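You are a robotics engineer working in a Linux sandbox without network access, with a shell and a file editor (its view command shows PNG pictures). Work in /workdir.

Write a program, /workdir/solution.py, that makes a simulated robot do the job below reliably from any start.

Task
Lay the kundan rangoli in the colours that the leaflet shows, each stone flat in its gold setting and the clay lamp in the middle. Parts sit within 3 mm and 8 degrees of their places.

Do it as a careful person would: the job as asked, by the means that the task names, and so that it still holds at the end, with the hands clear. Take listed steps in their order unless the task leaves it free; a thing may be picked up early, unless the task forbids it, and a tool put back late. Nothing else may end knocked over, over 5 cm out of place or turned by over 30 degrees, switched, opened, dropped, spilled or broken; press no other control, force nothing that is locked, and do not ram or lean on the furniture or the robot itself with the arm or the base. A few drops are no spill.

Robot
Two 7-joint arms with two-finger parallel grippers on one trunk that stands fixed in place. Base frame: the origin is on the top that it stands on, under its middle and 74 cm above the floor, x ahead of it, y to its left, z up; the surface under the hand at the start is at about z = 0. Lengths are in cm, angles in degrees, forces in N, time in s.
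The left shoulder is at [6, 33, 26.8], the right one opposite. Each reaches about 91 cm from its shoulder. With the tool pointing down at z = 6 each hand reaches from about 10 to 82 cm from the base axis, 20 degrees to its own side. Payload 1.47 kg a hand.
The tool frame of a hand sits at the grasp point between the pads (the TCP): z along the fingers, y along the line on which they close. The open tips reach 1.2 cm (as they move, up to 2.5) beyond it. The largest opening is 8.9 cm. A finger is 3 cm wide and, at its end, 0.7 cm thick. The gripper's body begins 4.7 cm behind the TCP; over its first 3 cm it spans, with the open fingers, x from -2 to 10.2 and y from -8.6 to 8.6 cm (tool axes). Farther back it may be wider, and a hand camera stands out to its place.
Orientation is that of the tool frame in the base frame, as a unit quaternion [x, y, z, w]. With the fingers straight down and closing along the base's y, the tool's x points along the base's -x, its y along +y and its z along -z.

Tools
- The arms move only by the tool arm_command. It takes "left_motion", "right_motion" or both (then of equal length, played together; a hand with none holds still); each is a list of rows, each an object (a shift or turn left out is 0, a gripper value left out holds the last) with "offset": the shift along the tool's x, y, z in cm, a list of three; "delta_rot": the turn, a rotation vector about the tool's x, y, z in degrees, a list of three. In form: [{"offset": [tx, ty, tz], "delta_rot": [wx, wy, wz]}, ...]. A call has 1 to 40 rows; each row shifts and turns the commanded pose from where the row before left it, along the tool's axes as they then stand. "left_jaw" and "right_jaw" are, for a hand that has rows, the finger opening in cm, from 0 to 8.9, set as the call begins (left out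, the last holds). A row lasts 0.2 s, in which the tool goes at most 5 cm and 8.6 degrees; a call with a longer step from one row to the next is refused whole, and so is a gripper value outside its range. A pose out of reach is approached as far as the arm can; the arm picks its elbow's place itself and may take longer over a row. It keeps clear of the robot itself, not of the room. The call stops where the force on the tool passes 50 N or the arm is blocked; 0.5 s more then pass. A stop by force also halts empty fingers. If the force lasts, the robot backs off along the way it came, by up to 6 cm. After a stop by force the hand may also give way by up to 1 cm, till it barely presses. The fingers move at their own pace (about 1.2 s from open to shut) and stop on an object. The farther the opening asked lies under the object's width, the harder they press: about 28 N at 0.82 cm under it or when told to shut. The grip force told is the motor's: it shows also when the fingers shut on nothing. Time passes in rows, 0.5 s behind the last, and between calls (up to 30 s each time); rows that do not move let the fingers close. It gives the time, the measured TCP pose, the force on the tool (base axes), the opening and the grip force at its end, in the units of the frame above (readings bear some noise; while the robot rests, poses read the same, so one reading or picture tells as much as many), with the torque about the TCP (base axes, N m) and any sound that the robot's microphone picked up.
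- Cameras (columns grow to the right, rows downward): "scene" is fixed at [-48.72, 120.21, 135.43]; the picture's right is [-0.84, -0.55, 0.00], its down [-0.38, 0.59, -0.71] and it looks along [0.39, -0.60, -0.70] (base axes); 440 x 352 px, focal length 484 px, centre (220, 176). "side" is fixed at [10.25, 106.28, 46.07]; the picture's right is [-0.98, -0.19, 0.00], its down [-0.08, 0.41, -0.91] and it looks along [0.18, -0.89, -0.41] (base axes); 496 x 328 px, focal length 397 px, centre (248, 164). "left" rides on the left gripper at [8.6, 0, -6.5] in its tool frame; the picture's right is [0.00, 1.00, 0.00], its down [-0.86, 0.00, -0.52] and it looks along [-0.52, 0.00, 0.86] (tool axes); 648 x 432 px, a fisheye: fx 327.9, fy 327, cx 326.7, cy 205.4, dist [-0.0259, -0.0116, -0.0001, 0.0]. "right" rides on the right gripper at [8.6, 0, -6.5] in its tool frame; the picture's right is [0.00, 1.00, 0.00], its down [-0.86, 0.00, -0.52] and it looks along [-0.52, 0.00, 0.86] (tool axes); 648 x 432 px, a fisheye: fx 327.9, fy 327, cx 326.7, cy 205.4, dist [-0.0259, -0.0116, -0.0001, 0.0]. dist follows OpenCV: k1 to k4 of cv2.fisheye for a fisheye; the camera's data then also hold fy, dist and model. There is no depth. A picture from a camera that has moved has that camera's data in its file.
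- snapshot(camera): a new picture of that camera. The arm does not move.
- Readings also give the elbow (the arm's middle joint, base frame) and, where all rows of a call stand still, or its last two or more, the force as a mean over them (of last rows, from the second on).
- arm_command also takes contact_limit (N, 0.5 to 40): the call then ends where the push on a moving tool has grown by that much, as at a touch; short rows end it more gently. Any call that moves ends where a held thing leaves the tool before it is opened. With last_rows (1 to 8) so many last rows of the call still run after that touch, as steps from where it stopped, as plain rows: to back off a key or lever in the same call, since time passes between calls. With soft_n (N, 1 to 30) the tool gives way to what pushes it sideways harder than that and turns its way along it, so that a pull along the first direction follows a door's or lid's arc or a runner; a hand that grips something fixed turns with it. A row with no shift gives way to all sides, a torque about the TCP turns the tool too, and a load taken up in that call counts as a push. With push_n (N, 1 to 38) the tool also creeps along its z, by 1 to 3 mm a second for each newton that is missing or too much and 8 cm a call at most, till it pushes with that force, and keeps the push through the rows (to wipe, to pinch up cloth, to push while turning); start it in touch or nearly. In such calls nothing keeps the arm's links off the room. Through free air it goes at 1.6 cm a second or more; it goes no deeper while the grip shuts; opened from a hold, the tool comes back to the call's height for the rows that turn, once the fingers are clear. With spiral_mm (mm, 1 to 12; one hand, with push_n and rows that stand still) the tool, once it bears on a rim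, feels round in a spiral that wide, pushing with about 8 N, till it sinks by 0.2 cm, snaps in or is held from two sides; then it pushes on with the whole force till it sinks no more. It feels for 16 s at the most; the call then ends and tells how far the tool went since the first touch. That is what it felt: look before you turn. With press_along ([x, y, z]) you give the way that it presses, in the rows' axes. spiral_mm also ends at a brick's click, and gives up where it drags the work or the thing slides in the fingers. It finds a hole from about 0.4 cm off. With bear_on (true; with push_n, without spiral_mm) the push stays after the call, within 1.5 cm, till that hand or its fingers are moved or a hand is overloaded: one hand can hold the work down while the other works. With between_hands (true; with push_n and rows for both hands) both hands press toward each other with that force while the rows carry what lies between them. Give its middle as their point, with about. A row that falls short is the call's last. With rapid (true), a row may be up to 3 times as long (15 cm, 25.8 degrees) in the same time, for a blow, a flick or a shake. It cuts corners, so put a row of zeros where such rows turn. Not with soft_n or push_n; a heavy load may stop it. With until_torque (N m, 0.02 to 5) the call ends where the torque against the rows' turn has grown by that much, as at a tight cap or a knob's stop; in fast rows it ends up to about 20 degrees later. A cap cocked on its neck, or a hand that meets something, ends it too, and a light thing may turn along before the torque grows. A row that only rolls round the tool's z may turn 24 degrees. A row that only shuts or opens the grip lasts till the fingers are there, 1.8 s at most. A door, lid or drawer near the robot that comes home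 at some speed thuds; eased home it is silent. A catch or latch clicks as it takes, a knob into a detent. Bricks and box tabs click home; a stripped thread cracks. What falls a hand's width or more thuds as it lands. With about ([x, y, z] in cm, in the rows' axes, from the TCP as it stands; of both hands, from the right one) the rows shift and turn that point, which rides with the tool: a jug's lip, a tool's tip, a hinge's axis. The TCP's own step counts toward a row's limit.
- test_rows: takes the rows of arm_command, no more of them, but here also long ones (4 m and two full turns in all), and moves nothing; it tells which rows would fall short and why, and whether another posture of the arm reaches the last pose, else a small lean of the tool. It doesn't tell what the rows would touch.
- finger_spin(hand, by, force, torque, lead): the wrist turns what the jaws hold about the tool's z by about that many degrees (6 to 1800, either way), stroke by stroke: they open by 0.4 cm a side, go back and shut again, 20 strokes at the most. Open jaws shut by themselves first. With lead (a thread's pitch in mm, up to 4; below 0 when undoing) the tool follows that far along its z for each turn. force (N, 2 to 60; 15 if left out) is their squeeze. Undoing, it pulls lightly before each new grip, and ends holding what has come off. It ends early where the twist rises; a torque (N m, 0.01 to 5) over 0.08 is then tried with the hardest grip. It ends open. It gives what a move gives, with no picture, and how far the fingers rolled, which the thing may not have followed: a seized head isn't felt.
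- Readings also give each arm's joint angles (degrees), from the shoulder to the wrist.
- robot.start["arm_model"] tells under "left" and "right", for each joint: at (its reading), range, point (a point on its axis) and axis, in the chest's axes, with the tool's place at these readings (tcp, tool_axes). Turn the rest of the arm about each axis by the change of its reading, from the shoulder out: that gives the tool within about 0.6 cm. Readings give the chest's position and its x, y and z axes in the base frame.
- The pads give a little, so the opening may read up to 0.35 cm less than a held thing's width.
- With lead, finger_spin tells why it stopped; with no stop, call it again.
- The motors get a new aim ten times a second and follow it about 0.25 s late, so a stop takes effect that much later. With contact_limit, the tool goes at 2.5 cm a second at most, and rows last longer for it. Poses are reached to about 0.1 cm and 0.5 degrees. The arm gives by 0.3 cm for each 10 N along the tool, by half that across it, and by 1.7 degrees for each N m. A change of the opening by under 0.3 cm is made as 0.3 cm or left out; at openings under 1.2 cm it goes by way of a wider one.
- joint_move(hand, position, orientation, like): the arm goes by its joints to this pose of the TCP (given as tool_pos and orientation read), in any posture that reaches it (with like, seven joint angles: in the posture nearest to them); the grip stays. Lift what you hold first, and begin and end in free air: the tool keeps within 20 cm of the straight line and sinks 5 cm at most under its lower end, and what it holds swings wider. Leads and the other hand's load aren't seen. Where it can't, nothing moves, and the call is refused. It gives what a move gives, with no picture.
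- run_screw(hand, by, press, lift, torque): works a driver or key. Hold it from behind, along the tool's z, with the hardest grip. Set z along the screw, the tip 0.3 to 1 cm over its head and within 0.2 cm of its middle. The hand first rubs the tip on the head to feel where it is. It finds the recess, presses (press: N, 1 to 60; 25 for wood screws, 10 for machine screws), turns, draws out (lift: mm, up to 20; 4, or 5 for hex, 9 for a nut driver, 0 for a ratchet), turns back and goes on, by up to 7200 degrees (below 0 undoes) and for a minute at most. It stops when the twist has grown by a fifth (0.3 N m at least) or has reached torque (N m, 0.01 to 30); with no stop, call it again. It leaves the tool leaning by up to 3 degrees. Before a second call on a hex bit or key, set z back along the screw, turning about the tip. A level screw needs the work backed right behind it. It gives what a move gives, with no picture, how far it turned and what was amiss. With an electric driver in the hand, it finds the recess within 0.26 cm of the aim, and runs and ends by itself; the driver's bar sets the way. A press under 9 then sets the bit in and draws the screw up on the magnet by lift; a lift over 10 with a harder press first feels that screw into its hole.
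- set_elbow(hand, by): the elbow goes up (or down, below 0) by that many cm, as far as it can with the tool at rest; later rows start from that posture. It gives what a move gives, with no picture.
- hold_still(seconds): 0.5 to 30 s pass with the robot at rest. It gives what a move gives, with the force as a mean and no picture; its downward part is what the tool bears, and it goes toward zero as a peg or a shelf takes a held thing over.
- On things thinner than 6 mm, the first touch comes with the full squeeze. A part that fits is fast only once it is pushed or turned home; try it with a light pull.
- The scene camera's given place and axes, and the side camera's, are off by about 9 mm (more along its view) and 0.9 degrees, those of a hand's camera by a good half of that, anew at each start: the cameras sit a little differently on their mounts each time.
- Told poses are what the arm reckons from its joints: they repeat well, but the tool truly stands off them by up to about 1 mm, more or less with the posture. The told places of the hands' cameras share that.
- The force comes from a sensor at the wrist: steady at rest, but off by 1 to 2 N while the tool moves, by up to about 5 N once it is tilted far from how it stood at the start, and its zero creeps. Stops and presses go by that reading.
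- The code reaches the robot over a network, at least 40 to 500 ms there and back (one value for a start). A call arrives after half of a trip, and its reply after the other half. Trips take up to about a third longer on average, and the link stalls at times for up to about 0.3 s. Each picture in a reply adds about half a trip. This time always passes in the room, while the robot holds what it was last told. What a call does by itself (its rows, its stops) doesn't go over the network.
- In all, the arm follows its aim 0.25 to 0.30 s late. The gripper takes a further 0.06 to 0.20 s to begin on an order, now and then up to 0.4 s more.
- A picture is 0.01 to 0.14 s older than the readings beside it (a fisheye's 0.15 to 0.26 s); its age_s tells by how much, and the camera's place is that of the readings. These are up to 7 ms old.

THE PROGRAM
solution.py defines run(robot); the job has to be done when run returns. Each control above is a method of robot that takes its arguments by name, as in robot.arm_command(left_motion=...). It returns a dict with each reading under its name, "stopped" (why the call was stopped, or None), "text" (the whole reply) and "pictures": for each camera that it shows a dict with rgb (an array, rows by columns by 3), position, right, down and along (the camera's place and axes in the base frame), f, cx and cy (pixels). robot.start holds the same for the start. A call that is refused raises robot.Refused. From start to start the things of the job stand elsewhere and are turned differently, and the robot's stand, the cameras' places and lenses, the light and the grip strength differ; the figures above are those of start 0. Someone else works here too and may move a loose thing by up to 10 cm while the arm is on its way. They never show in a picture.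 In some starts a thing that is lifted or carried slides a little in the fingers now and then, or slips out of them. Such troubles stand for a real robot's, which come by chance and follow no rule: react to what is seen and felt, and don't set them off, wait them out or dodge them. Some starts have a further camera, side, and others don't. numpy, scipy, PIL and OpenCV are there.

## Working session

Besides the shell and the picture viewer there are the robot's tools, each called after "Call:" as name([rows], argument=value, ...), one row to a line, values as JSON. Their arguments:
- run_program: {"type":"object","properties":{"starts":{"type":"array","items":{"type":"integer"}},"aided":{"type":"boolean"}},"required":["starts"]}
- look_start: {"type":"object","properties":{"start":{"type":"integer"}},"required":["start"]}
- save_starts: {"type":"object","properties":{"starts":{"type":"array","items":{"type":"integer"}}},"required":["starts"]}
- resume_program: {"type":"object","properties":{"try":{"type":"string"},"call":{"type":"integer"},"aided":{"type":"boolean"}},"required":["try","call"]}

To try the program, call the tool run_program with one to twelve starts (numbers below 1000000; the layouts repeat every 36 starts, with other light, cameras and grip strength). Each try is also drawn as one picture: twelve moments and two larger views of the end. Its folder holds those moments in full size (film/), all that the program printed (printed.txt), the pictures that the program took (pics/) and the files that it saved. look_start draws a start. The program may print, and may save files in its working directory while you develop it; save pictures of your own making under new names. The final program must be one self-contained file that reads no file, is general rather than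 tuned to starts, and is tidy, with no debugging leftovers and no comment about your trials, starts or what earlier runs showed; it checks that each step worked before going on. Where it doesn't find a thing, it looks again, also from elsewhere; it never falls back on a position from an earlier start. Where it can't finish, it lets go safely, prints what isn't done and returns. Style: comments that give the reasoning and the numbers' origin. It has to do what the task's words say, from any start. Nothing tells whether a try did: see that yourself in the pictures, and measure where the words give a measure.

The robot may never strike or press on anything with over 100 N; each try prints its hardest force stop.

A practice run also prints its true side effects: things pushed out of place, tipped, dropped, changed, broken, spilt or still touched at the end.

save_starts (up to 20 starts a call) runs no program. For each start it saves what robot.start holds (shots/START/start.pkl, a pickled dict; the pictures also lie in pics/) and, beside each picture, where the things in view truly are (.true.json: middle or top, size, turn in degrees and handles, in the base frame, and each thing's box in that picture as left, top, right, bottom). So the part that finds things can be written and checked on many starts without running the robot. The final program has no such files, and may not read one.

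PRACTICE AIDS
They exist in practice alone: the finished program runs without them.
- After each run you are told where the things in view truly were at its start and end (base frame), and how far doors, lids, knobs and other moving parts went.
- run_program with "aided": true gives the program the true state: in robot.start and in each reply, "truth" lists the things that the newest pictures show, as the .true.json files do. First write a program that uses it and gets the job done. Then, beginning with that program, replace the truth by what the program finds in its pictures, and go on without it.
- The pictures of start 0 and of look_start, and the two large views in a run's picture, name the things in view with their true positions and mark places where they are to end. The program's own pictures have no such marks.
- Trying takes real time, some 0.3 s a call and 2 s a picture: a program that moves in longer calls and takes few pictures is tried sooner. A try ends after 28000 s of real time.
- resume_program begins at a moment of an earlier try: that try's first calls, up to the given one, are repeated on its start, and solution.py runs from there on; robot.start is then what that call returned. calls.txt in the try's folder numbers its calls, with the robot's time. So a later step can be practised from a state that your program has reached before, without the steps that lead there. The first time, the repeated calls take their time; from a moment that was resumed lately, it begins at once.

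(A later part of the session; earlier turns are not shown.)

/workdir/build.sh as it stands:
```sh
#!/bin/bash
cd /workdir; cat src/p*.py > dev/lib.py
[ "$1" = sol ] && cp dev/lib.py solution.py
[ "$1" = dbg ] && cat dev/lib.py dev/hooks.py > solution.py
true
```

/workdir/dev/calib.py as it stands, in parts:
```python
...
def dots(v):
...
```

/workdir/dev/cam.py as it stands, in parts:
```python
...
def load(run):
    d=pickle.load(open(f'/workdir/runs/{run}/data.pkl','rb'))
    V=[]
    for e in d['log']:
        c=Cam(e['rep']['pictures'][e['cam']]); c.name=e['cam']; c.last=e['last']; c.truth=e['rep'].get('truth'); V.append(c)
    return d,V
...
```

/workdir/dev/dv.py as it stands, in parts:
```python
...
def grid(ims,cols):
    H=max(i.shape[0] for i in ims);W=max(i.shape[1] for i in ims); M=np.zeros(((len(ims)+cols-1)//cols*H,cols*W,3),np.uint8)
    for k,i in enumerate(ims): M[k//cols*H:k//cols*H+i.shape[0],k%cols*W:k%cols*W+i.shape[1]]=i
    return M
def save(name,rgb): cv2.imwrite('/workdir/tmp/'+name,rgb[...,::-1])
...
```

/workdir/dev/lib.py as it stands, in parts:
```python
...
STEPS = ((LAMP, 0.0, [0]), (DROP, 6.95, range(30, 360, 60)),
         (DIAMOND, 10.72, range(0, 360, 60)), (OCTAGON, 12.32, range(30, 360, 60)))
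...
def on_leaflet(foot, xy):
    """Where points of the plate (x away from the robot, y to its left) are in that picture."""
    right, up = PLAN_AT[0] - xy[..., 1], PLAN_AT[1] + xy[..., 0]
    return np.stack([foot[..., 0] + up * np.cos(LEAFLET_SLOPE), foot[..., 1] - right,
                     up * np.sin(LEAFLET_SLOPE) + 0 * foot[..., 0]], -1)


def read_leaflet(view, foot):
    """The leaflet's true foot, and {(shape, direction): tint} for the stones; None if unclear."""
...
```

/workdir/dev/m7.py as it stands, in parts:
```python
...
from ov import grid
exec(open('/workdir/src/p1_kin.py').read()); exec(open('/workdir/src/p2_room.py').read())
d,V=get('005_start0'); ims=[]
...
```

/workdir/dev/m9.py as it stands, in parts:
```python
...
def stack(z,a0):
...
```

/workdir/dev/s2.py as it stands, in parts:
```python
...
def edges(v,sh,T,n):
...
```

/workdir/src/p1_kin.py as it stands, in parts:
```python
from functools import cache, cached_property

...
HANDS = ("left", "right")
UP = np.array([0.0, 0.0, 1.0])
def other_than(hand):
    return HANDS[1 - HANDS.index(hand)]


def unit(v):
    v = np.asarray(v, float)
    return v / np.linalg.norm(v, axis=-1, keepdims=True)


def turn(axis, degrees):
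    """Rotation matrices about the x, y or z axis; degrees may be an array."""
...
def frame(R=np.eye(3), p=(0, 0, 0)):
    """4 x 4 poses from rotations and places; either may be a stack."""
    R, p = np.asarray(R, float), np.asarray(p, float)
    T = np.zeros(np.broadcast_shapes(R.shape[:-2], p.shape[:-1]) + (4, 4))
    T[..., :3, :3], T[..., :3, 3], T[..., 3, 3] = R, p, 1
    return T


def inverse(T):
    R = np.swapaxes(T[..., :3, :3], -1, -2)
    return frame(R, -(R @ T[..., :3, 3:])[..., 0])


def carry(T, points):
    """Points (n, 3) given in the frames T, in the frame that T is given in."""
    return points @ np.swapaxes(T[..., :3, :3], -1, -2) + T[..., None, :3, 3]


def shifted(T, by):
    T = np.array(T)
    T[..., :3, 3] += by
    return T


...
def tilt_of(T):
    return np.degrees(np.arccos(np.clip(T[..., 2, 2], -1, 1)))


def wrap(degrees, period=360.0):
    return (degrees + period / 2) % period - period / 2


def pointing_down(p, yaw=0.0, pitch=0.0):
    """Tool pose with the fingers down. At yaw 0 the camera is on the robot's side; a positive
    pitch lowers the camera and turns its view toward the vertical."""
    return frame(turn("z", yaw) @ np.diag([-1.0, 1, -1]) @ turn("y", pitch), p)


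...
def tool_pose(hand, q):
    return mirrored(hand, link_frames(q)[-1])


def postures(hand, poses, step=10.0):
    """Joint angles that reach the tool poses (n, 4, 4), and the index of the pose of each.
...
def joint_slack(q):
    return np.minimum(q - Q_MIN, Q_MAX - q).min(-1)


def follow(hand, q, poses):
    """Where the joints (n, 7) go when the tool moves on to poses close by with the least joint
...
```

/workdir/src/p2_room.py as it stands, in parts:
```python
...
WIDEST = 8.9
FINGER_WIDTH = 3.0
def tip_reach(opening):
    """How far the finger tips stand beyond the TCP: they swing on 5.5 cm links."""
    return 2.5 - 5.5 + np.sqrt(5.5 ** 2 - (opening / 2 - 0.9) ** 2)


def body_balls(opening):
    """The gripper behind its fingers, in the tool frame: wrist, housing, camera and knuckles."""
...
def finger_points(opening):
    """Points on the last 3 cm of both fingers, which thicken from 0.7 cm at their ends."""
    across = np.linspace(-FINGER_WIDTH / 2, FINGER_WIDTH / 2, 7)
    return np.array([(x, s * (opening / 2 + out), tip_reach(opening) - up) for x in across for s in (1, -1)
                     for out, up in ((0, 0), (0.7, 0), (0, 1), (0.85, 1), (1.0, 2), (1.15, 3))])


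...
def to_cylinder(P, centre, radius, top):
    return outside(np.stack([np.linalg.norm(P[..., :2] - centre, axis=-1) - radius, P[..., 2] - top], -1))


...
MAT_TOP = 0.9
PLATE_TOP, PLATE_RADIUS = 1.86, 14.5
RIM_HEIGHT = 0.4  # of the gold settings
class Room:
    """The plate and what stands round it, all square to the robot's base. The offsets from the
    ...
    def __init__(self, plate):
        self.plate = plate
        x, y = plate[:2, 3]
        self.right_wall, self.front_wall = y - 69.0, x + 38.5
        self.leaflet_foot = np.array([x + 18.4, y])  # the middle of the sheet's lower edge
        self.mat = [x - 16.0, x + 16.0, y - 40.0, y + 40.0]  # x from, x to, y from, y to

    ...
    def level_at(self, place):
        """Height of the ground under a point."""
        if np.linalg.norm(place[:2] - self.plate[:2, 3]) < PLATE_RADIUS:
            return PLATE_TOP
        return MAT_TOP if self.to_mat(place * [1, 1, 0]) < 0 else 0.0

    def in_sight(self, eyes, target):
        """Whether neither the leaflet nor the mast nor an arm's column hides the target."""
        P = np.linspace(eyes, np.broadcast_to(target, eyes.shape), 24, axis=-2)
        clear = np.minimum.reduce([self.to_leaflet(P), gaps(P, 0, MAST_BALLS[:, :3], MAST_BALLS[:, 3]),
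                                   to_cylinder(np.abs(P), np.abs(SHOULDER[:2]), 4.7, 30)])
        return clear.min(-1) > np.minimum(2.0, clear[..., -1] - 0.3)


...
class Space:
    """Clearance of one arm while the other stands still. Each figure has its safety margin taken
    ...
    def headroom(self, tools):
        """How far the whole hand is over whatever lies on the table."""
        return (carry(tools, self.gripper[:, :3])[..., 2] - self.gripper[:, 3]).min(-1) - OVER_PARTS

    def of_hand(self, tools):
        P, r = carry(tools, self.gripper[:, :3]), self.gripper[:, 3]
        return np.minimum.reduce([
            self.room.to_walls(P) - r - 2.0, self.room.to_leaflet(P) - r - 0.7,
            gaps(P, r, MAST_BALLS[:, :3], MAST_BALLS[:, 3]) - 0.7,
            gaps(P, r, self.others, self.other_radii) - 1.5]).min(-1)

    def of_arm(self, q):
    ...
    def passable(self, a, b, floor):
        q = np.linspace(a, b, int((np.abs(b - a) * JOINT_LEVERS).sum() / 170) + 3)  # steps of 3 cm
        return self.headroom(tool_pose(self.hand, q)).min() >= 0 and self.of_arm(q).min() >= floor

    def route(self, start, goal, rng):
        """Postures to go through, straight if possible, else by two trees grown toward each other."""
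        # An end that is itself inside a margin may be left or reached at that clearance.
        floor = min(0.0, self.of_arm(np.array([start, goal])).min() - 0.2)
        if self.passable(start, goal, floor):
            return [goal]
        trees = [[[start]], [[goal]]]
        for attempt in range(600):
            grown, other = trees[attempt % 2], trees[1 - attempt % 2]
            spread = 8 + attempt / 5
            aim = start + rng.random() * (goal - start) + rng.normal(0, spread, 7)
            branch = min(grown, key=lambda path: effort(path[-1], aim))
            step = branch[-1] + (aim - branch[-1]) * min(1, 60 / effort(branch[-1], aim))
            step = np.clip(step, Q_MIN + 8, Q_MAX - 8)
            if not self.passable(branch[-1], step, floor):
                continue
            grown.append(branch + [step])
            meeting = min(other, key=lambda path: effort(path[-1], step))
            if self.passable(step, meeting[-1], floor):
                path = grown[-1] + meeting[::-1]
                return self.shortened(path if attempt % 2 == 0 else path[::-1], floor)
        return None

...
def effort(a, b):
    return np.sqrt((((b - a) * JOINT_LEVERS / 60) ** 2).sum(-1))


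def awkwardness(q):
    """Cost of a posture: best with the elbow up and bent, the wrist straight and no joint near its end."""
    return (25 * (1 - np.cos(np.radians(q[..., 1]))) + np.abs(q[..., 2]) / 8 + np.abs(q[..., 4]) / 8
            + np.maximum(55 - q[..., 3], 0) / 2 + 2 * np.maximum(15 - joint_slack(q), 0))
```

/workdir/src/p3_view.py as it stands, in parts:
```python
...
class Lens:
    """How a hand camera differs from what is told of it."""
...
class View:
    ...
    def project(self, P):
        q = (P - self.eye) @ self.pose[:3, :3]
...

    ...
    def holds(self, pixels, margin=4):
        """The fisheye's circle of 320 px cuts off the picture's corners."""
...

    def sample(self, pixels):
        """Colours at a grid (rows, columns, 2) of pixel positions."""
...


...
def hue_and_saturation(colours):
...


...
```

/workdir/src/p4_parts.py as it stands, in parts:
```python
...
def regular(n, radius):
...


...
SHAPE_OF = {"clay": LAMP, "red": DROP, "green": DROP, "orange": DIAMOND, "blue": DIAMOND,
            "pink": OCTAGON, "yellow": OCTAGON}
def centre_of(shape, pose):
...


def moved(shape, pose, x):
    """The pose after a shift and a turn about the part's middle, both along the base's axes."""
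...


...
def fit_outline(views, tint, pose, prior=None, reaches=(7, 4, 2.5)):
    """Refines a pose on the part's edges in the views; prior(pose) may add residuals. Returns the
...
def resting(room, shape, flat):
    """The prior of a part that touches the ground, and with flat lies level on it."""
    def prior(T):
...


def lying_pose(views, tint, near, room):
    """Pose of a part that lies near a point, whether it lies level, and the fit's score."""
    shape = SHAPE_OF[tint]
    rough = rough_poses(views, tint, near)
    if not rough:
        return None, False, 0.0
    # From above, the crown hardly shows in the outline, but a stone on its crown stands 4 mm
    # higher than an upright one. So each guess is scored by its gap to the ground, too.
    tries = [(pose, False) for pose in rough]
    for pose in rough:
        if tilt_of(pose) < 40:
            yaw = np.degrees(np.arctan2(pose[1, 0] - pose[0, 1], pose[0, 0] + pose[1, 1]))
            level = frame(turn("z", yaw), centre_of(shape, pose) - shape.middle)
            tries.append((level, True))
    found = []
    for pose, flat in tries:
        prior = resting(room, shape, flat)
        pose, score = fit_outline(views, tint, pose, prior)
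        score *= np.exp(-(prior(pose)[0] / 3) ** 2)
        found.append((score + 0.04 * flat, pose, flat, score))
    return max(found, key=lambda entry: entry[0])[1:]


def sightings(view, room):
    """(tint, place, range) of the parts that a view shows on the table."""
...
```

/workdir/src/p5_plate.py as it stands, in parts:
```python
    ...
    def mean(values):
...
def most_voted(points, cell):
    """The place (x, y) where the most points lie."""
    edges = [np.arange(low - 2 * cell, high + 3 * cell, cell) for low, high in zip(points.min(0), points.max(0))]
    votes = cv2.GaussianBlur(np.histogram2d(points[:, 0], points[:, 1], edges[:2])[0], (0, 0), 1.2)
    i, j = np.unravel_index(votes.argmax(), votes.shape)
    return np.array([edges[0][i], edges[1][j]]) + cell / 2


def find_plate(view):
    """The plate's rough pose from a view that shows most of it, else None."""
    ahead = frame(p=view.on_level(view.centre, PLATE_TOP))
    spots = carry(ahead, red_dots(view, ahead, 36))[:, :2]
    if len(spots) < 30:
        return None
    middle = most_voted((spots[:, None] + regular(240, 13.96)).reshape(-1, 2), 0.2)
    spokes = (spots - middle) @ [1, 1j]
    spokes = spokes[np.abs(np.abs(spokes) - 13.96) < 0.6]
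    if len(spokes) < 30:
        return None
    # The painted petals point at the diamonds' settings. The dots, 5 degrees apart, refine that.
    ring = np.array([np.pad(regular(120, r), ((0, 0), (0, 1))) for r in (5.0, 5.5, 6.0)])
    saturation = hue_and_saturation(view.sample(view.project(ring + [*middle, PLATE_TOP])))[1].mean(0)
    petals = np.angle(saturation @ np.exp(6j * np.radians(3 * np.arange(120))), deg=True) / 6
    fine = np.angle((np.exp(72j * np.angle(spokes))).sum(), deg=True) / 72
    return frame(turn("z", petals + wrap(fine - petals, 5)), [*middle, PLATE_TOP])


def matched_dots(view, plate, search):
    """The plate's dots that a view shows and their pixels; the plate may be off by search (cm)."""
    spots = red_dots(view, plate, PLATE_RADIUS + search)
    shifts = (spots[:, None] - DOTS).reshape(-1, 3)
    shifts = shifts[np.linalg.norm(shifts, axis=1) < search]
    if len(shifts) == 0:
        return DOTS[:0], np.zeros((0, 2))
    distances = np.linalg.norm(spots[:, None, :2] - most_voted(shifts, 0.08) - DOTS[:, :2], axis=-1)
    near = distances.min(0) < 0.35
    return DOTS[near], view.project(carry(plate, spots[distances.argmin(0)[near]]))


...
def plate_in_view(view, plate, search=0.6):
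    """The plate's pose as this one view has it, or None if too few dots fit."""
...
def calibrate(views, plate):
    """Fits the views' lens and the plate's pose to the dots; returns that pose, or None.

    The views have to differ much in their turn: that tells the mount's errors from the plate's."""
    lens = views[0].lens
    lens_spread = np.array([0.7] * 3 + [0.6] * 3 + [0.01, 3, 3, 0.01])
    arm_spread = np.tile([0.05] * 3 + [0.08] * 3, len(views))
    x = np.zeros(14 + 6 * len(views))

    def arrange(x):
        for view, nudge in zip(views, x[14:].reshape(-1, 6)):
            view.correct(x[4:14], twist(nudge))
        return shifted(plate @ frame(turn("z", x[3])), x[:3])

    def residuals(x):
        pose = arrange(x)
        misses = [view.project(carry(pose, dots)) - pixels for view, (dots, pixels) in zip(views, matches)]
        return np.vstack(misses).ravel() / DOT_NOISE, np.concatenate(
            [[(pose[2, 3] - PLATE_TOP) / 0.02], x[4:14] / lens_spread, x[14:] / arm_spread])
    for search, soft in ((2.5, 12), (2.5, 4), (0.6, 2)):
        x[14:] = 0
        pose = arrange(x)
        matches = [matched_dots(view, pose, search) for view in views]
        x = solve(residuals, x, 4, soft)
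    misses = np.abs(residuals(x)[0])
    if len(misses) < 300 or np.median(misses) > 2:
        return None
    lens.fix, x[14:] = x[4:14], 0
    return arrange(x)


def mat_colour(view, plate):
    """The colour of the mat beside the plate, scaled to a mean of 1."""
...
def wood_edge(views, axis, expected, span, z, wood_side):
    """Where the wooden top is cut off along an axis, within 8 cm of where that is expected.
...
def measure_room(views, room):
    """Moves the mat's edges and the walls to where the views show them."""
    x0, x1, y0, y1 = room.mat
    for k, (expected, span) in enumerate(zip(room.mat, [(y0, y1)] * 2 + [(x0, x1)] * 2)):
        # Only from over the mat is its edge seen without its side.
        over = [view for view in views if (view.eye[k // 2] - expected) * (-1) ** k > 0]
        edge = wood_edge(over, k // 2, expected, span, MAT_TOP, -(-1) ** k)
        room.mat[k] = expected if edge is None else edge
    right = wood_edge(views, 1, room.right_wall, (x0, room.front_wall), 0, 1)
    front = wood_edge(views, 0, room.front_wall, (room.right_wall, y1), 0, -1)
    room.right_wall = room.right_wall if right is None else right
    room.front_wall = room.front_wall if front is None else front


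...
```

```bash
cd /workdir; python3 - <<'E'
s=open('src/p5_plate.py').read()
s=s.replace('''    """The place (x, y) where the most points lie."""''','''    """The place (x, y) where the most points lie, and how densely."""''')
s=s.replace("return np.array([edges[0][i], edges[1][j]]) + cell / 2","return np.array([edges[0][i], edges[1][j]]) + cell / 2, votes.max()")
s=s.replace("most_voted(shifts, 0.08) -","most_voted(shifts, 0.08)[0] -")
s=s.replace('''    middle = most_voted((spots[:, None] + regular(240, 13.96)).reshape(-1, 2), 0.2)
''','''    # An uncalibrated camera may be 2 cm off along its view, which scales the ring of dots.
    (middle, _), radius = max(((most_voted((spots[:, None] + regular(240, r)).reshape(-1, 2), 0.2), r)
                               for r in np.arange(12.8, 15.3, 0.15)), key=lambda entry: entry[0][1])
''').replace("np.abs(np.abs(spokes) - 13.96) < 0.6","np.abs(np.abs(spokes) - radius) < 0.4")
s=s.replace('''    return frame(turn("z", petals + wrap(fine - petals, 5)), [*middle, PLATE_TOP])''','''    return frame(turn("z", petals + wrap(fine - petals, 5)), view.eye + ([*middle, PLATE_TOP] - view.eye) * 13.96 / radius)''')
s=s.replace('''    for search, soft in ((2.5, 12), (2.5, 4), (0.6, 2)):
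        x[14:] = 0
        pose = arrange(x)
        matches = [matched_dots(view, pose, search) for view in views]
''','''    for used, search, soft in ((views[:1], 0.6, None), (views, 2.5, 12), (views, 2.5, 4), (views, 0.6, 2)):
        x[14:] = 0
        pose = arrange(x)
        matches = [matched_dots(view, pose, search) for view in used]
''').replace('''    The views have to differ much in their turn: that tells the mount's errors from the plate's."""''','''    plate is its pose in the first view. The views have to differ much in their turn: that tells
    the mount's errors from the plate's."""''')
open('src/p5_plate.py','w').write(s)
E
./build.sh; cd dev; python3 s4.py
```

```text
left old [ 0.43 -0.07 -0.44 -0.04  0.18  0.27  0.    0.54  0.12 -0.  ]
rough [34.82 16.41  2.82] tilt 0.0 yaw 0.1 0.15071988105773926
[1.23 1.   0.78]
[75, 69, 65, 79, 67]
[34.55 16.98  1.86] [34.55 16.98  3.01] tilt 0.0 yaw -0.2 [ 0.45 -0.07 -0.43 -0.03  0.04  0.39  0.    0.27  0.06 -0.  ] 1.1903204917907715 [75, 67, 65, 79, 66]
[ 0.02 -0.04 -0.01] [-0.   -0.03 -0.02] [ 0.02 -0.02  0.02] [ 0.01 -0.04 -0.02] [ 0.01 -0.01  0.03] 
right old [ 0.22 -0.07 -1.1  -0.07  0.04 -0.1   0.    0.32  0.07 -0.  ]
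rough [35.05 16.81  2.04] tilt 0.0 yaw -0.2 0.14862895011901855
[1.23 1.   0.77]
[72, 65, 63, 77, 71]
[34.49 17.02  1.86] [34.49 17.02  3.01] tilt 0.0 yaw -0.2 [ 0.25 -0.07 -1.16 -0.07 -0.02 -0.01  0.    0.22 -0.1  -0.  ] 1.1728358268737793 [72, 66, 63, 77, 70]
[ 0.01  0.01 -0.02] [ 0.02 -0.    0.  ] [ 0.01 -0.01  0.01] [ 0.01 -0.02 -0.  ] [-0.01 -0.01  0.  ] 
[np.float64(18.490065477992843), np.float64(50.49006547799284), np.float64(-22.984403103203146), np.float64(57.01559689679685)] -51.98440310320315 72.99006547799284
[ 18.99  50.99 -23.98  57.92] -51.98440310320315 67.89006547799283 0.09646797180175781
None; None; None; None; None; None; None; None; 0.15739154815673828
1 [('red', [22.0, 37.7]), ('red', [28.2, -4.1]), ('green', [37.7, 37.0]), ('orange', [30.7, -14.4]), ('orange', [48.8, -18.6]), ('blue', [50.2, 51.9]), ('pink', [30.4, 38.6]), ('pink', [36.6, 43.7]), ('yellow', [20.2, -6.1]), ('yellow', [46.2, 43.5]), ('yellow', [50.5, -13.3])] 0.09
7 [('red', [28.1, -3.9]), ('green', [37.4, 37.1]), ('pink', [30.3, 38.6]), ('yellow', [31.2, 13.5]), ('yellow', [37.4, 17.0])] 0.07
8 [('green', [37.7, 37.2]), ('blue', [49.5, 52.3]), ('pink', [30.4, 38.7]), ('pink', [36.5, 43.7]), ('yellow', [46.1, 43.6])] 0.07
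31 [('clay', [31.0, -15.8]), ('red', [21.9, 37.8]), ('red', [28.2, -4.0]), ('green', [37.5, 37.1]), ('orange', [48.6, -18.3]), ('blue', [50.2, 52.0]), ('pink', [26.8, 34.0]), ('pink', [36.6, 43.9]), ('yellow', [20.1, -6.1]), ('yellow', [46.2, 43.6]), ('yellow', [50.4, -13.1])] 0.07
36 [('clay', [31.4, -15.7]), ('red', [28.0, -4.3]), ('red', [38.9, -22.2]), ('orange', [48.4, -18.6]), ('blue', [24.3, -30.6]), ('pink', [26.8, -23.0]), ('yellow', [49.3, -13.2])] 0.07
drop (0, 1) [37.44 37.17  1.89] tilt 0.0 yaw -171.0 True 0.76 0.44
drop (1, 2) [37.46 37.13  1.91] tilt 0.1 yaw -170.8 True 0.81 0.35
drop (0, 4) [37.43 37.12  2.05] tilt 3.4 yaw -171.8 False 0.82 0.38
drop (2, 3) [37.43 37.07  1.89] tilt 0.1 yaw -171.0 True 0.8 0.36
oct2 (0, 1) [46.32 43.8   1.87] tilt 0.0 yaw 5.0 True 0.79 0.18
oct2 (1, 2) [46.29 43.78  1.9 ] tilt 0.1 yaw 0.5 True 0.72 0.16
oct2 (0, 4) [46.31 43.74  1.99] tilt 9.9 yaw 8.0 False 0.79 0.17
oct2 (2, 3) [46.3  43.74  1.9 ] tilt 0.1 yaw 8.1 True 0.81 0.16
dia (0, 1) [50.15 52.19  1.95] tilt 0.0 yaw 89.3 True 0.92 0.18
dia (1, 2) [50.15 52.23  1.97] tilt 0.1 yaw 89.0 True 0.86 0.17
dia (0, 4) [50.2  52.15  2.01] tilt 1.6 yaw 89.4 False 0.78 0.18
dia (2, 3) [50.15 52.17  1.96] tilt 0.0 yaw 88.9 True 0.85 0.2
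lamp (0, 1) [ 31.08 -15.67   2.13] tilt 1.1 yaw -1.2 False 0.91 0.23
lamp (1, 2) [ 31.12 -15.7    2.12] tilt 0.8 yaw -0.3 False 0.86 0.21
lamp (0, 4) [ 31.1  -15.69   2.19] tilt 0.1 yaw -0.8 True 0.69 0.24
lamp (2, 3) [ 31.13 -15.71   2.11] tilt 0.1 yaw -0.7 True 0.8 0.22
```

```bash
cd /workdir/dev; cat > s5.py <<'E'
from dv import *
ims=[]
for s,px,py in ((5,29.5,2),(8,34.5,-3),(12,34.5,7),(16,34.5,-3),(26,34.5,-13),(13,34.5,12)):
    st=pickle.load(open(f'/workdir/shots/{s}/start.pkl','rb')); L=Lens(); L.grey=np.array([1.2,1,.8]); v=View(st['pictures']['left'],L); foot=np.array([px+18.4,py])
    r=read_leaflet(v,foot); print(s,r and (r[0],''.join(c[0] for c in r[1].values())))
    if r: foot=r[0]
    g=np.linspace(8,-8,320); xy=np.stack(np.meshgrid(g,g,indexing='ij'),-1); im=(v.sample(v.project(on_leaflet(foot,xy)))*1.4).clip(0,255).astype(np.uint8)
    cv2.circle(im,(160,160),int(5.15*20),(0,255,255))
    for sh,rad,D in STEPS[1:]:
        for d in D: p=rad*turn('z',d)[:2,0]*5.15/14.5; cv2.circle(im,(int(160-p[1]*20),int(160-p[0]*20)),2,(255,255,255))
    ims.append(im)
save('a.png',grid(ims,3))
E
python3 s5.py
```

```text
5 (array([47.6 ,  4.75]), 'rgrgrgobobobypypyp')
8 (array([53.1 , -1.85]), 'rgrgrgobobobypypyp')
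12 None
16 (array([53.1 , -4.35]), 'rgrgrgobobobypypyp')
26 (array([ 52.9, -14.1]), 'rgrgrgobobobypypyp')
13 None
```

View /workdir/tmp/a.png

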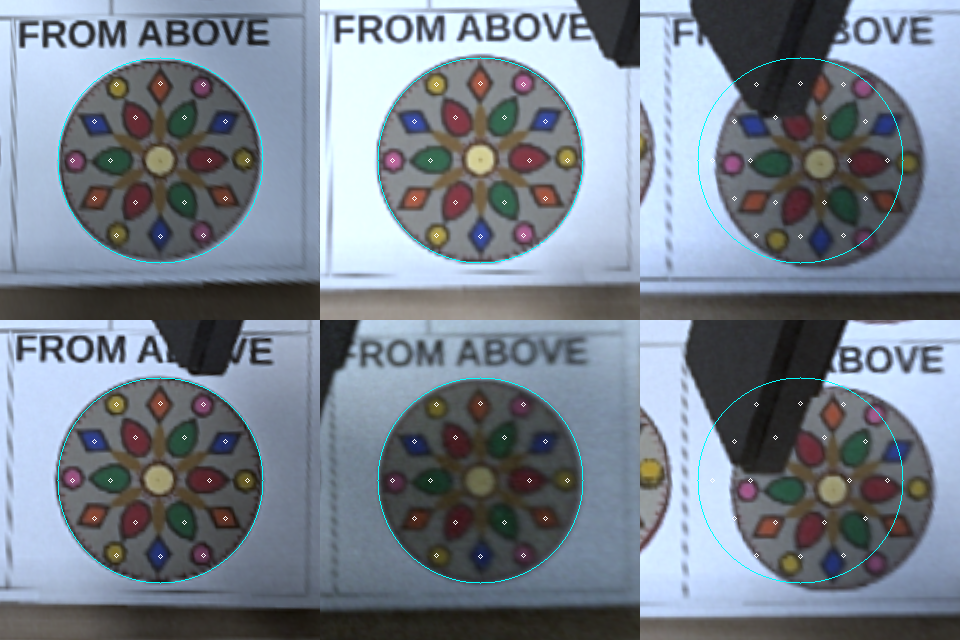

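```bash
cd /workdir; python3 - <<'E'
s=open('src/p2_room.py').read()
s=s.replace('''            return [goal]
        trees =''','''            return [goal]
        for lift in (2, 5, 10, 18):
            middle = (start + goal) / 2
            ends = tool_pose(self.hand, np.array([start, goal]))
            over = tool_pose(self.hand, middle)
            over[2, 3] = ends[:, 2, 3].mean() + lift
            middle = follow(self.hand, middle, over)[0]
            if joint_slack(middle) > 5 and self.passable(start, middle, floor) and self.passable(middle, goal, floor):
                return [middle, goal]
        trees =''').replace("straight if possible, else by two trees grown toward each other.","straight, or over a raised middle, or by two trees grown together.")
s=s.replace("self.mat = [x - 16.0, x + 16.0, y - 40.0, y + 40.0]","self.mat = [x - 15.5, x + 16.5, y - 41.0, y + 41.0]")
open('src/p2_room.py','w').write(s)
s=open('src/p4_parts.py').read()
s=s.replace('''        score *= np.exp(-(prior(pose)[0] / 3) ** 2)
        found.append((score + 0.04 * flat, pose, flat, score))
''','''        score *= np.exp(-(prior(pose)[0] / 3) ** 2)
        # It can lean only on something, and a lean too small to tell is taken for none.
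        levels = {room.level_at(p) for p in centre_of(shape, pose) + np.pad(regular(12, shape.radius), ((0, 0), (0, 1)))}
        doubtful = not flat and tilt_of(pose) < (8 if levels != {MAT_TOP} and levels != {0} else 25)
        found.append((score + 0.04 * flat - 0.25 * doubtful, pose, flat, score))
''')
open('src/p4_parts.py','w').write(s)
s=open('src/p5_plate.py').read()
s=s.replace("front = wood_edge(views, 0, room.front_wall, (room.right_wall, y1), 0, -1)","front = wood_edge(views, 0, room.front_wall, (room.right_wall, y0 - 8), 0, -1)  # clear of the leaflet")
open('src/p5_plate.py','w').write(s)
E
cat > src/p6_arms.py <<'E'


# ---------------------------------------------------------------------------------------------
# Moving and looking. One arm works while the other is parked. Between places an arm goes by its
# joints, high over the parts; near them it goes in straight lines and stops at a touch.
# ---------------------------------------------------------------------------------------------
class Setback(Exception):
    """A step did not work; what it was about is looked at afresh."""


CAMERA_AT = np.array([8.6, 0, -6.5])
CAMERA_TILT = 31.2
PARKED = np.array([0.0, -20, 0, 85, 0, 50])  # joints 1 to 6: upright, the hand 50 cm over the table
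STILL = {"offset": [0.0, 0.0, 0.0]}


def rows_between(start, goal, stride):
    """Rows of arm_command for a straight line, with strides of at most that many cm."""
    spin = Rotation.from_matrix(start[:3, :3].T @ goal[:3, :3]).as_rotvec(degrees=True)
    way = start[:3, :3].T @ (goal[:3, 3] - start[:3, 3])
    n = int(min(32, max(np.linalg.norm(way) / stride, np.linalg.norm(spin) / 8) + 1))
    return [{"offset": Rotation.from_rotvec(-k * spin / n, degrees=True).apply(way / n).tolist(),
             "delta_rot": (spin / n).tolist()} for k in range(n)]


class Arms:
    def __init__(self, robot):
        self.robot, self.now = robot, robot.start
        # Until the plate is found, a room straight ahead keeps the hands off the table's far half.
        self.room = Room(frame(p=[30, 0, PLATE_TOP]))
        self.lens = {hand: Lens() for hand in HANDS}
        self.mounts = {hand: [] for hand in HANDS}
        self.load = {hand: None for hand in HANDS}  # balls round what a hand holds
        self.parked = set()
        self.rng = np.random.default_rng(0)

    def tool(self, hand):
        return frame(Rotation.from_quat(self.now[hand + "_orientation"]).as_matrix(), self.now[hand + "_tool_pos"])

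    def joints(self, hand):
        return np.array(self.now[hand + "_joint angles"])

    def opening(self, hand):
        return self.now[hand + "_grip_width"]

    def space(self, hand, opening=None, load=None):
        """For plans, the other arm is taken as parked: it will be before this one moves."""
        other = other_than(hand)
        other_q = self.joints(other) if other in self.parked else np.append(PARKED, 0)
        return Space(self.room, hand, other_q, opening or self.opening(hand), self.load[hand] if load is None else load)

    def command(self, hand, rows, jaw=None, **options):
        """Returns whether the call was stopped."""
        if jaw is not None:
            options[hand + "_jaw"] = float(np.clip(jaw, 0, WIDEST))
        try:
            self.now = self.robot.arm_command(**{hand + "_motion": rows}, **options)
        except self.robot.Refused as refusal:
            raise Setback(f"a move was refused: {refusal}") from None
        self.parked.discard(hand)
        return self.now["stopped"] is not None

    def line(self, hand, goal, start=None, stride=2.5, jaw=None, **options):
        start = self.tool(hand) if start is None else start
        return self.command(hand, rows_between(start, goal, stride), jaw, **options)

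    def rise(self, hand, jaw=None):
        """Straight up till the hand is over everything; with jaw, the fingers go there first."""
        tool = self.tool(hand)
        lack = 0.8 - self.space(hand, jaw).headroom(tool)
        rows = [STILL] * 6 * (jaw is not None)
        if lack > 0.5:
            # The first centimetre is slow: the fingers or the part may still be between rims.
            clear = shifted(tool, min(1.0, lack) * UP)
            rows += rows_between(tool, clear, 0.4) + rows_between(clear, shifted(tool, lack * UP), 2.0)
        if rows:
            self.command(hand, rows, jaw)

    def travel(self, hand, goal):
        """To a posture by the joints, with the other arm out of the way."""
        self.park(other_than(hand))
        self.by_joints(hand, goal)

    def by_joints(self, hand, goal):
        self.rise(hand)
        space = Space(self.room, hand, self.joints(other_than(hand)), self.opening(hand), self.load[hand])
        path = space.route(self.joints(hand), goal, self.rng)
        if path is None:
            raise Setback("no free way for the arm")
        self.parked.discard(hand)
        for q in path:
            pose = tool_pose(hand, q)
            try:
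                self.now = self.robot.joint_move(
                    hand=hand, position=pose[:3, 3].tolist(), like=q.tolist(),
                    orientation=Rotation.from_matrix(pose[:3, :3]).as_quat().tolist())
            except self.robot.Refused as refusal:
                raise Setback(f"a move was refused: {refusal}") from None
            if np.linalg.norm(self.tool(hand)[:3, 3] - pose[:3, 3]) > 1.0:
                raise Setback(f"the arm did not arrive: {self.now['stopped']}")

    def park(self, hand):
        if hand not in self.parked:
            self.by_joints(hand, np.append(PARKED, np.clip(self.joints(hand)[6], -160, 160)))
            self.parked.add(hand)

    def posture_for(self, hand, chains, costs, space, start=None):
        """The best of some chains (n, k, 4, 4) of tool poses: the first is reached by the joints,
        the others follow in straight lines. Returns (cost, index, first posture), or None."""
        start = self.joints(hand) if start is None else start
        usable = np.flatnonzero((space.headroom(chains[:, 0]) > 0.3) & (space.of_hand(chains).min(-1) > 0))
        q, index = postures(hand, chains[usable, 0], 8)
        index = usable[index]
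        total = costs[index] + awkwardness(q) + 0.12 * effort(start, q)
        order, best = np.argsort(total)[:4000], None
        for batch in (order[i:i + 80] for i in range(0, len(order), 80)):
            if best and best[0] < total[batch[0]]:
                break
            end = q[batch]
            free = np.minimum(space.of_arm(end), joint_slack(end) - 5)
            for k in range(1, chains.shape[1]):
                if free.max() > 0:
                    end, miss = follow(hand, end, chains[index[batch], k])
                    free = np.minimum.reduce([free, space.of_arm(end), joint_slack(end) - 5, 5 - 25 * miss])
            score = np.where(free > 0, total[batch] + 5 * np.maximum(2.5 - free, 0), np.inf)
            if score.min() < (best[0] if best else np.inf):
                best = score.min(), index[batch[score.argmin()]], q[batch[score.argmin()]]
        return best

    def look(self, hand):
        """A view from where the hand is. Its tool is the tool's pose, worked out from the camera's:
        that is told without noise."""
        time.sleep(0.15)  # the picture is up to 0.26 s old, and the arm has only just come to rest
        view = View(self.robot.snapshot(camera=hand)["pictures"][hand], self.lens[hand])
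        mounts = self.mounts[hand]
        if len(mounts) < 8:
            mounts.append(inverse(self.tool(hand)) @ view.told)
        mount = np.mean(mounts, 0)
        view.tool = view.told @ inverse(frame(Rotation.from_matrix(mount[:3, :3]).as_matrix(), mount[:3, 3]))
        return view

    def vantage(self, hand, target, eyes, aside=38):
        """The best posture that has the camera at one of the eyes and the target well in view:
        at most aside degrees off the picture's middle, and clear of the fingers in its lower part."""
        eyes = eyes[self.room.in_sight(eyes, target)]
        turns = pointing_down(np.zeros(3), *np.meshgrid(np.arange(0, 360, 20), [-30, -15, 0, 12, 25])).reshape(-1, 4, 4)
        tools = frame(turns[:, :3, :3], eyes[:, None] - turns[:, :3, :3] @ CAMERA_AT).reshape(-1, 4, 4)
        x, y, z = (carry(inverse(tools), target[None])[:, 0] - CAMERA_AT).T
        down = np.degrees(np.arctan2(-x, z)) - CAMERA_TILT
        side = np.degrees(np.arctan2(np.abs(y), np.hypot(x, z)))
        good = (side < aside) & (down > -min(aside, 21)) & (down < 4)
        costs = (side + 180 - tilt_of(tools)) / 8
        return self.posture_for(hand, tools[good, None], costs[good], self.space(hand))

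    def look_at(self, hand, target, eyes, aside=38):
        """A view of the target from one of the eyes, or None if the arm reaches none of them."""
        best = self.vantage(hand, target, eyes, aside)
        if best is None:
            return None
        self.travel(hand, best[2])
        return self.look(hand)


def eyes_round(target, out, up, directions=range(0, 360, 30)):
    """Places for the camera, out from and up over the target."""
    return target + turn("z", list(directions)) @ [out, 0, up]
E
cat > src/p7_grasp.py <<'E'


# ---------------------------------------------------------------------------------------------
# Grasps. The fingers always close on a pair of parallel walls, which squares the part up.
# ---------------------------------------------------------------------------------------------
class Part:
    def __init__(self, tint, place, seen_from):
        self.tint, self.shape = tint, SHAPE_OF[tint]
        self.place, self.seen_from = place, seen_from  # its middle, and from how far that was taken
        self.pose = None     # once it is measured closely
        self.flat = False    # whether it lies level, right side up
        self.setting = None  # once it is laid
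        self.sightings = 1
        self.setbacks = 0

    def lies_at(self, pose, flat):
        self.pose, self.flat, self.place, self.seen_from = pose, flat, centre_of(self.shape, pose), 0.0

    def distance(self, P):
        """At most the distance to points; an unmeasured part counts as a cylinder round its place."""
        if self.pose is None:
            return to_cylinder(P, self.place[:2], self.shape.radius + 0.3, self.place[2] + 1.7)
        planes = self.shape.planes @ inverse(self.pose)
        return (P @ planes[:, :3].T + planes[:, 3]).max(-1)


class Setting:
    def __init__(self, shape, radius, direction, tint):
        self.shape, self.tint, self.direction = shape, tint, direction
        self.on_plate = frame(turn("z", direction)) @ frame(p=[radius, 0, 0])

    def poses(self, plate):
        """The poses in which a part sits in it."""
        return plate @ self.on_plate @ frame(turn("z", np.arange(0, 360, max(self.shape.period, 20))))


def hand_room(tools, openings, room, others):
    """How far the hand is from the ground and from other parts, at each of the tool poses."""
    ground, parts = np.full(len(tools), 9.0), np.full(len(tools), 9.0)
    for opening in openings:
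        shape = np.vstack([np.pad(finger_points(opening), ((0, 0), (0, 1))), body_balls(opening)])
        P, r = carry(tools, shape[:, :3]), shape[:, 3]
        ground = np.minimum(ground, (room.to_ground(P) - 1.15 * r).min(-1))
        for part in others:
            near = np.linalg.norm(P - part.place, axis=-1) - r < part.shape.radius + 2.5
            distances = np.full(near.shape, 9.0)
            distances[near] = part.distance(P[near])
            parts = np.minimum(parts, (distances - r).min(-1))
    return ground, parts


def face_points(shape, flat):
    """A grid over the patch that the pair of walls with this normal has in common."""
    x, half, low, high = shape.face
    along = turn("z", flat)[:, 1]
    return np.array([[x, 0, z] + a * along for a in np.linspace(-half, half, 5) for z in np.linspace(low, high, 9)])


def covered(shape, flat, held):
    """The share of that patch under the pads, for poses of the part in the tool's frame."""
    P = carry(held, face_points(shape, flat))
    return np.mean((np.abs(P[..., 0]) < FINGER_WIDTH / 2) & (P[..., 2] < tip_reach(shape.width)), -1)


def squared_up(shape, flat, held):
    """A part's pose in the tool's frame once the fingers have closed on these walls."""
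    normal, middle = held[:3, :3] @ turn("z", flat)[:, 0], carry(held, face_points(shape, flat)).mean(0)
    spin = Rotation.align_vectors([[0, np.sign(normal[1]), 0]], [normal])[0].as_matrix()
    return frame(spin, middle * [1, 0, 1] - spin @ middle) @ held


SPARE = 0.55  # between each pad and the part on the way down
Grasp = namedtuple("Grasp", "tool above opening flat cost")


def grasps_of(part, room, others, straight):
    """Ways to take a part without touching anything else. With straight, only those from which it
    can go into a setting: nearly upright, and with the finger tips higher than the rims."""
    shape, rows = part.shape, []
    pitches = (0, -8, 8, -16, 16) if straight else np.arange(-56, 25, 8)
    depths = (0.25, 0.05, -0.2) if straight else (0.9, 0.55, 0.25, -0.1, -0.45)
    for flat in shape.flats:
        normal = part.pose[:3, :3] @ turn("z", flat)[:, 0]
        middle = carry(part.pose, face_points(shape, flat)).mean(0)
        slope = np.degrees(np.arcsin(normal[2]))
        # The fingers may close up to 24 degrees more level than the walls ask: the part gives way.
        for roll in {round(np.sign(slope) * max(abs(slope) - give, 0)) for give in (0, 12, 24)}:
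            if abs(roll) > 35:
                continue
            across = np.append(unit(normal[:2]) * np.cos(np.radians(roll)), np.sin(np.radians(roll)))
            down = unit(across * across[2] - UP)
            opening = 2 * np.abs((carry(part.pose, shape.corners) - middle) @ across).max() + 2 * SPARE
            for side, pitch, depth, offset in product((1, -1), pitches, depths, (0, -0.7, 0.7)):
                R = np.stack([np.cross(side * across, down), side * across, down], 1) @ turn("y", pitch)
                tool = frame(R, middle + R @ [offset, 0, depth - tip_reach(shape.width)])
                cost = abs(pitch) * (0.8 if straight else 0.15) + 0.2 * abs(roll) + 0.7 * abs(slope - roll) + 6 * abs(offset)
                rows.append(Grasp(tool, -down, round(opening, 1), flat, cost))
    found = []
    for opening, flat in {(row.opening, row.flat) for row in rows}:
        group = [row for row in rows if (row.opening, row.flat) == (opening, flat)]
        tools = np.array([row.tool for row in group])
        held = inverse(tools) @ part.pose
        share = covered(shape, flat, held)
        good = share > 0.35
        if straight:
            good &= carry(inverse(held), finger_points(shape.width))[..., 2].min(-1) > RIM_HEIGHT + 0.1
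        ground, parts = hand_room(tools[good], (opening, shape.width), room, others)
        for k, to_ground, to_parts in zip(np.flatnonzero(good), ground, parts):
            if to_ground > (0.05 if room.level_at(part.place) == PLATE_TOP else 0.25) and to_parts > 0.15:
                cost = 40 * (1 - share[k]) + 25 * max(0.8 - to_parts, 0) + 25 * max(0.5 - to_ground, 0)
                found.append(group[k]._replace(cost=group[k].cost + cost))
    return sorted(found, key=lambda grasp: grasp.cost)


def righting(shape, held):
    """The tool's pitch at which to put a held part down so that it ends more upright, and a cost.

    Let go within 55 degrees of upright, a stone falls onto its underside. A stone on its crown
    cannot be turned that far at once, so it is laid on its side first."""
    pitches = np.arange(-56, 25, 4)
    tools = pointing_down(np.zeros(3), 0, pitches)
    tilts = tilt_of(tools @ held)
    # The part has to touch down before the fingers do.
    lead = (carry(tools, finger_points(shape.width))[..., 2].min(-1)
            - carry(tools @ held, shape.corners)[..., 2].min(-1))
    costs = np.where(tilts < 36, tilts + np.maximum(tilts - 20, 0), 80 + 2 * np.abs(tilts - 90))
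    costs += 0.25 * np.abs(pitches) + 100 * np.maximum(0.3 - lead, 0) + 1000 * (tilts > 108)
    return pitches[costs.argmin()], costs.min()


def from_above(space, tools, directions=UP):
    """Chains (n, 2, 4, 4) that come down on the tool poses from over all parts."""
    directions = np.broadcast_to(directions, (len(tools), 3))
    lack = np.maximum(0.8 - space.headroom(tools), 0)
    return np.stack([shifted(tools, directions * (lack / directions[:, 2])[:, None]), tools], 1)


def load_of(shape, held):
    corners = shape.corners[::len(shape.corners) // 60 + 1]
    return np.pad(carry(held, corners), ((0, 0), (0, 1)), constant_values=0.1)


def held_pose(view, tint, held, slid=False):
    """A held part's pose in the tool's frame, and the fit's score. Between the pads it can only
    shift along x and z and swing about y. One view hardly tells x from z, so z is trusted to be
    as at the grip unless the part has slid."""
    shape = SHAPE_OF[tint]
    spread = np.array([0.5, 0.12, 0.3, 1.0, 12, 1.0] if slid else [0.15, 0.12, 0.03, 1.0, 1.0, 1.0])

    def prior(T):
        now = inverse(view.tool) @ T
        spin = Rotation.from_matrix(now[:3, :3] @ held[:3, :3].T).as_rotvec(degrees=True)
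        return np.append(centre_of(shape, now) - centre_of(shape, held), spin) / spread
    starts = product((0, -0.5, 0.5, -1.0, 1.0), (0, -14, 14)) if slid else [(0, 0)]
    fits = [fit_outline([view], tint, view.tool @ moved(shape, held, [x, 0, 0, 0, swing, 0]), prior,
                        (10, 6, 4, 2.5, 2.5) if slid else (5, 3, 2.5)) for x, swing in starts]
    pose, score = max(fits, key=lambda fit: fit[1])
    return inverse(view.tool) @ pose, score
E
sed -i 's/^from functools import cache, cached_property/import time\nfrom collections import namedtuple\nfrom functools import cache, cached_property\nfrom itertools import product/' src/p1_kin.py
cat > src/p8_job.py <<'E'


# ---------------------------------------------------------------------------------------------
# The job.
# ---------------------------------------------------------------------------------------------
HOVER = RIM_HEIGHT + 0.5  # a part's height over its setting while it is lined up


class Job:
    def __init__(self, robot):
        self.arms = Arms(robot)
        self.parts, self.settings = [], []
        self.hand = "left"  # the one that worked last
        self.held = None    # (part, its pose in the tool's frame) while the hand holds one

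    @property
    def room(self):
        return self.arms.room

    # ----- Getting to know the place -----

    def prepare(self):
        arms, views = self.arms, []
        # Back and up, with the camera turned down: away from the leaflet, wherever that stands.
        arms.line("left", pointing_down([28, arms.tool("left")[1, 3], 34], 0, 15))
        for hand in HANDS:
            self.hand = hand
            views += self.calibrate_hand(hand)
            measure_room(views, self.room)
            if hand == "left":
                self.read_colours()
            views += self.survey(hand)
        measure_room(views, self.room)

    def calibrate_hand(self, hand):
        arms = self.arms
        for side in (0, 0, 15, -15, 30, -30):
            middle = self.room.plate[:3, 3] + [0, side, 0]
            first = arms.look(hand) if not arms.parked else arms.look_at(hand, middle, eyes_round(middle, 8, 29, (150, 180, 210)), 15)
            plate = find_plate(first) if first else None
            if plate is None:
                arms.park("right" if hand == "left" else "left")
                continue
            if hand == "left":
                arms.room = Room(plate)
            middle = np.append(plate[:2, 3], PLATE_TOP)
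            arms.lens[hand].grey = mat_colour(first, plate)
            views = [View(first.picture, first.lens)]
            for out, up, directions in ((16, 17, (170, 190)), (8, 16, (90, 110)), (3, 15, range(0, 360, 30)),
                                        (8, 16, (250, 270)), (8, 21, (330, 0, 30))):
                views.append(arms.look_at(hand, middle, eyes_round(middle, out, up, directions), 15))
            views = [view for view in views if view]
            plate = calibrate(views, plate) if len(views) > 3 else None
            if plate is not None:
                self.room.plate = plate
                return views
        raise Setback(f"the {hand} camera does not find the plate")

    def read_colours(self):
        for out, up in ((19, 17), (14, 20), (24, 20)):
            target = on_leaflet(self.room.leaflet_foot, np.zeros(2)) - [0.5, 0, 0]
            view = self.arms.look_at(self.hand, target, eyes_round(target, out, up, (150, 165, 180)), 20)
            reading = view and read_leaflet(view, self.room.leaflet_foot)
            if reading:
                self.room.leaflet_foot, tints = reading
                self.settings = [Setting(shape, radius, direction, tints.get((shape, direction), "clay"))
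                                 for shape, radius, directions in STEPS for direction in directions]
                return
        raise Setback("the leaflet cannot be read")

    def survey(self, hand):
        """Views of one arm's half of the table: by the plate and by the arm's own column."""
        (x, y), side = self.room.plate[:2, 3], 1 if hand == "left" else -1
        spots = [(x + 6, y + side * 20), (x + 6, y + side * 46), (12, side * 52), (12, side * 14)]
        views = [self.look_down(hand, spot, 34) for spot in spots]
        return [view for view in views if view]

    def look_down(self, hand, spot, height):
        target = np.array([spot[0], max(spot[1], self.room.right_wall + 8), 0])
        view = self.arms.look_at(hand, target, np.vstack([eyes_round(target, out, height) for out in (5, 10)]), 15)
        if view:
            self.hand = hand
            self.note(view)
        return view

    def note(self, view):
        """Brings the list of parts up to date with what a view shows."""
        seen = sightings(view, self.room)
        if self.held:
            sight = unit(centre_of(self.held[0].shape, view.tool @ self.held[1]) - view.eye)
            seen = [entry for entry in seen if unit(entry[1] - view.eye) @ sight < np.cos(np.radians(14))]
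        for tint, place, distance in seen:
            known = [part for part in self.parts if part.tint == tint and np.linalg.norm(part.place - place) < 2.8]
            if not known:
                self.parts.append(Part(tint, place, distance))
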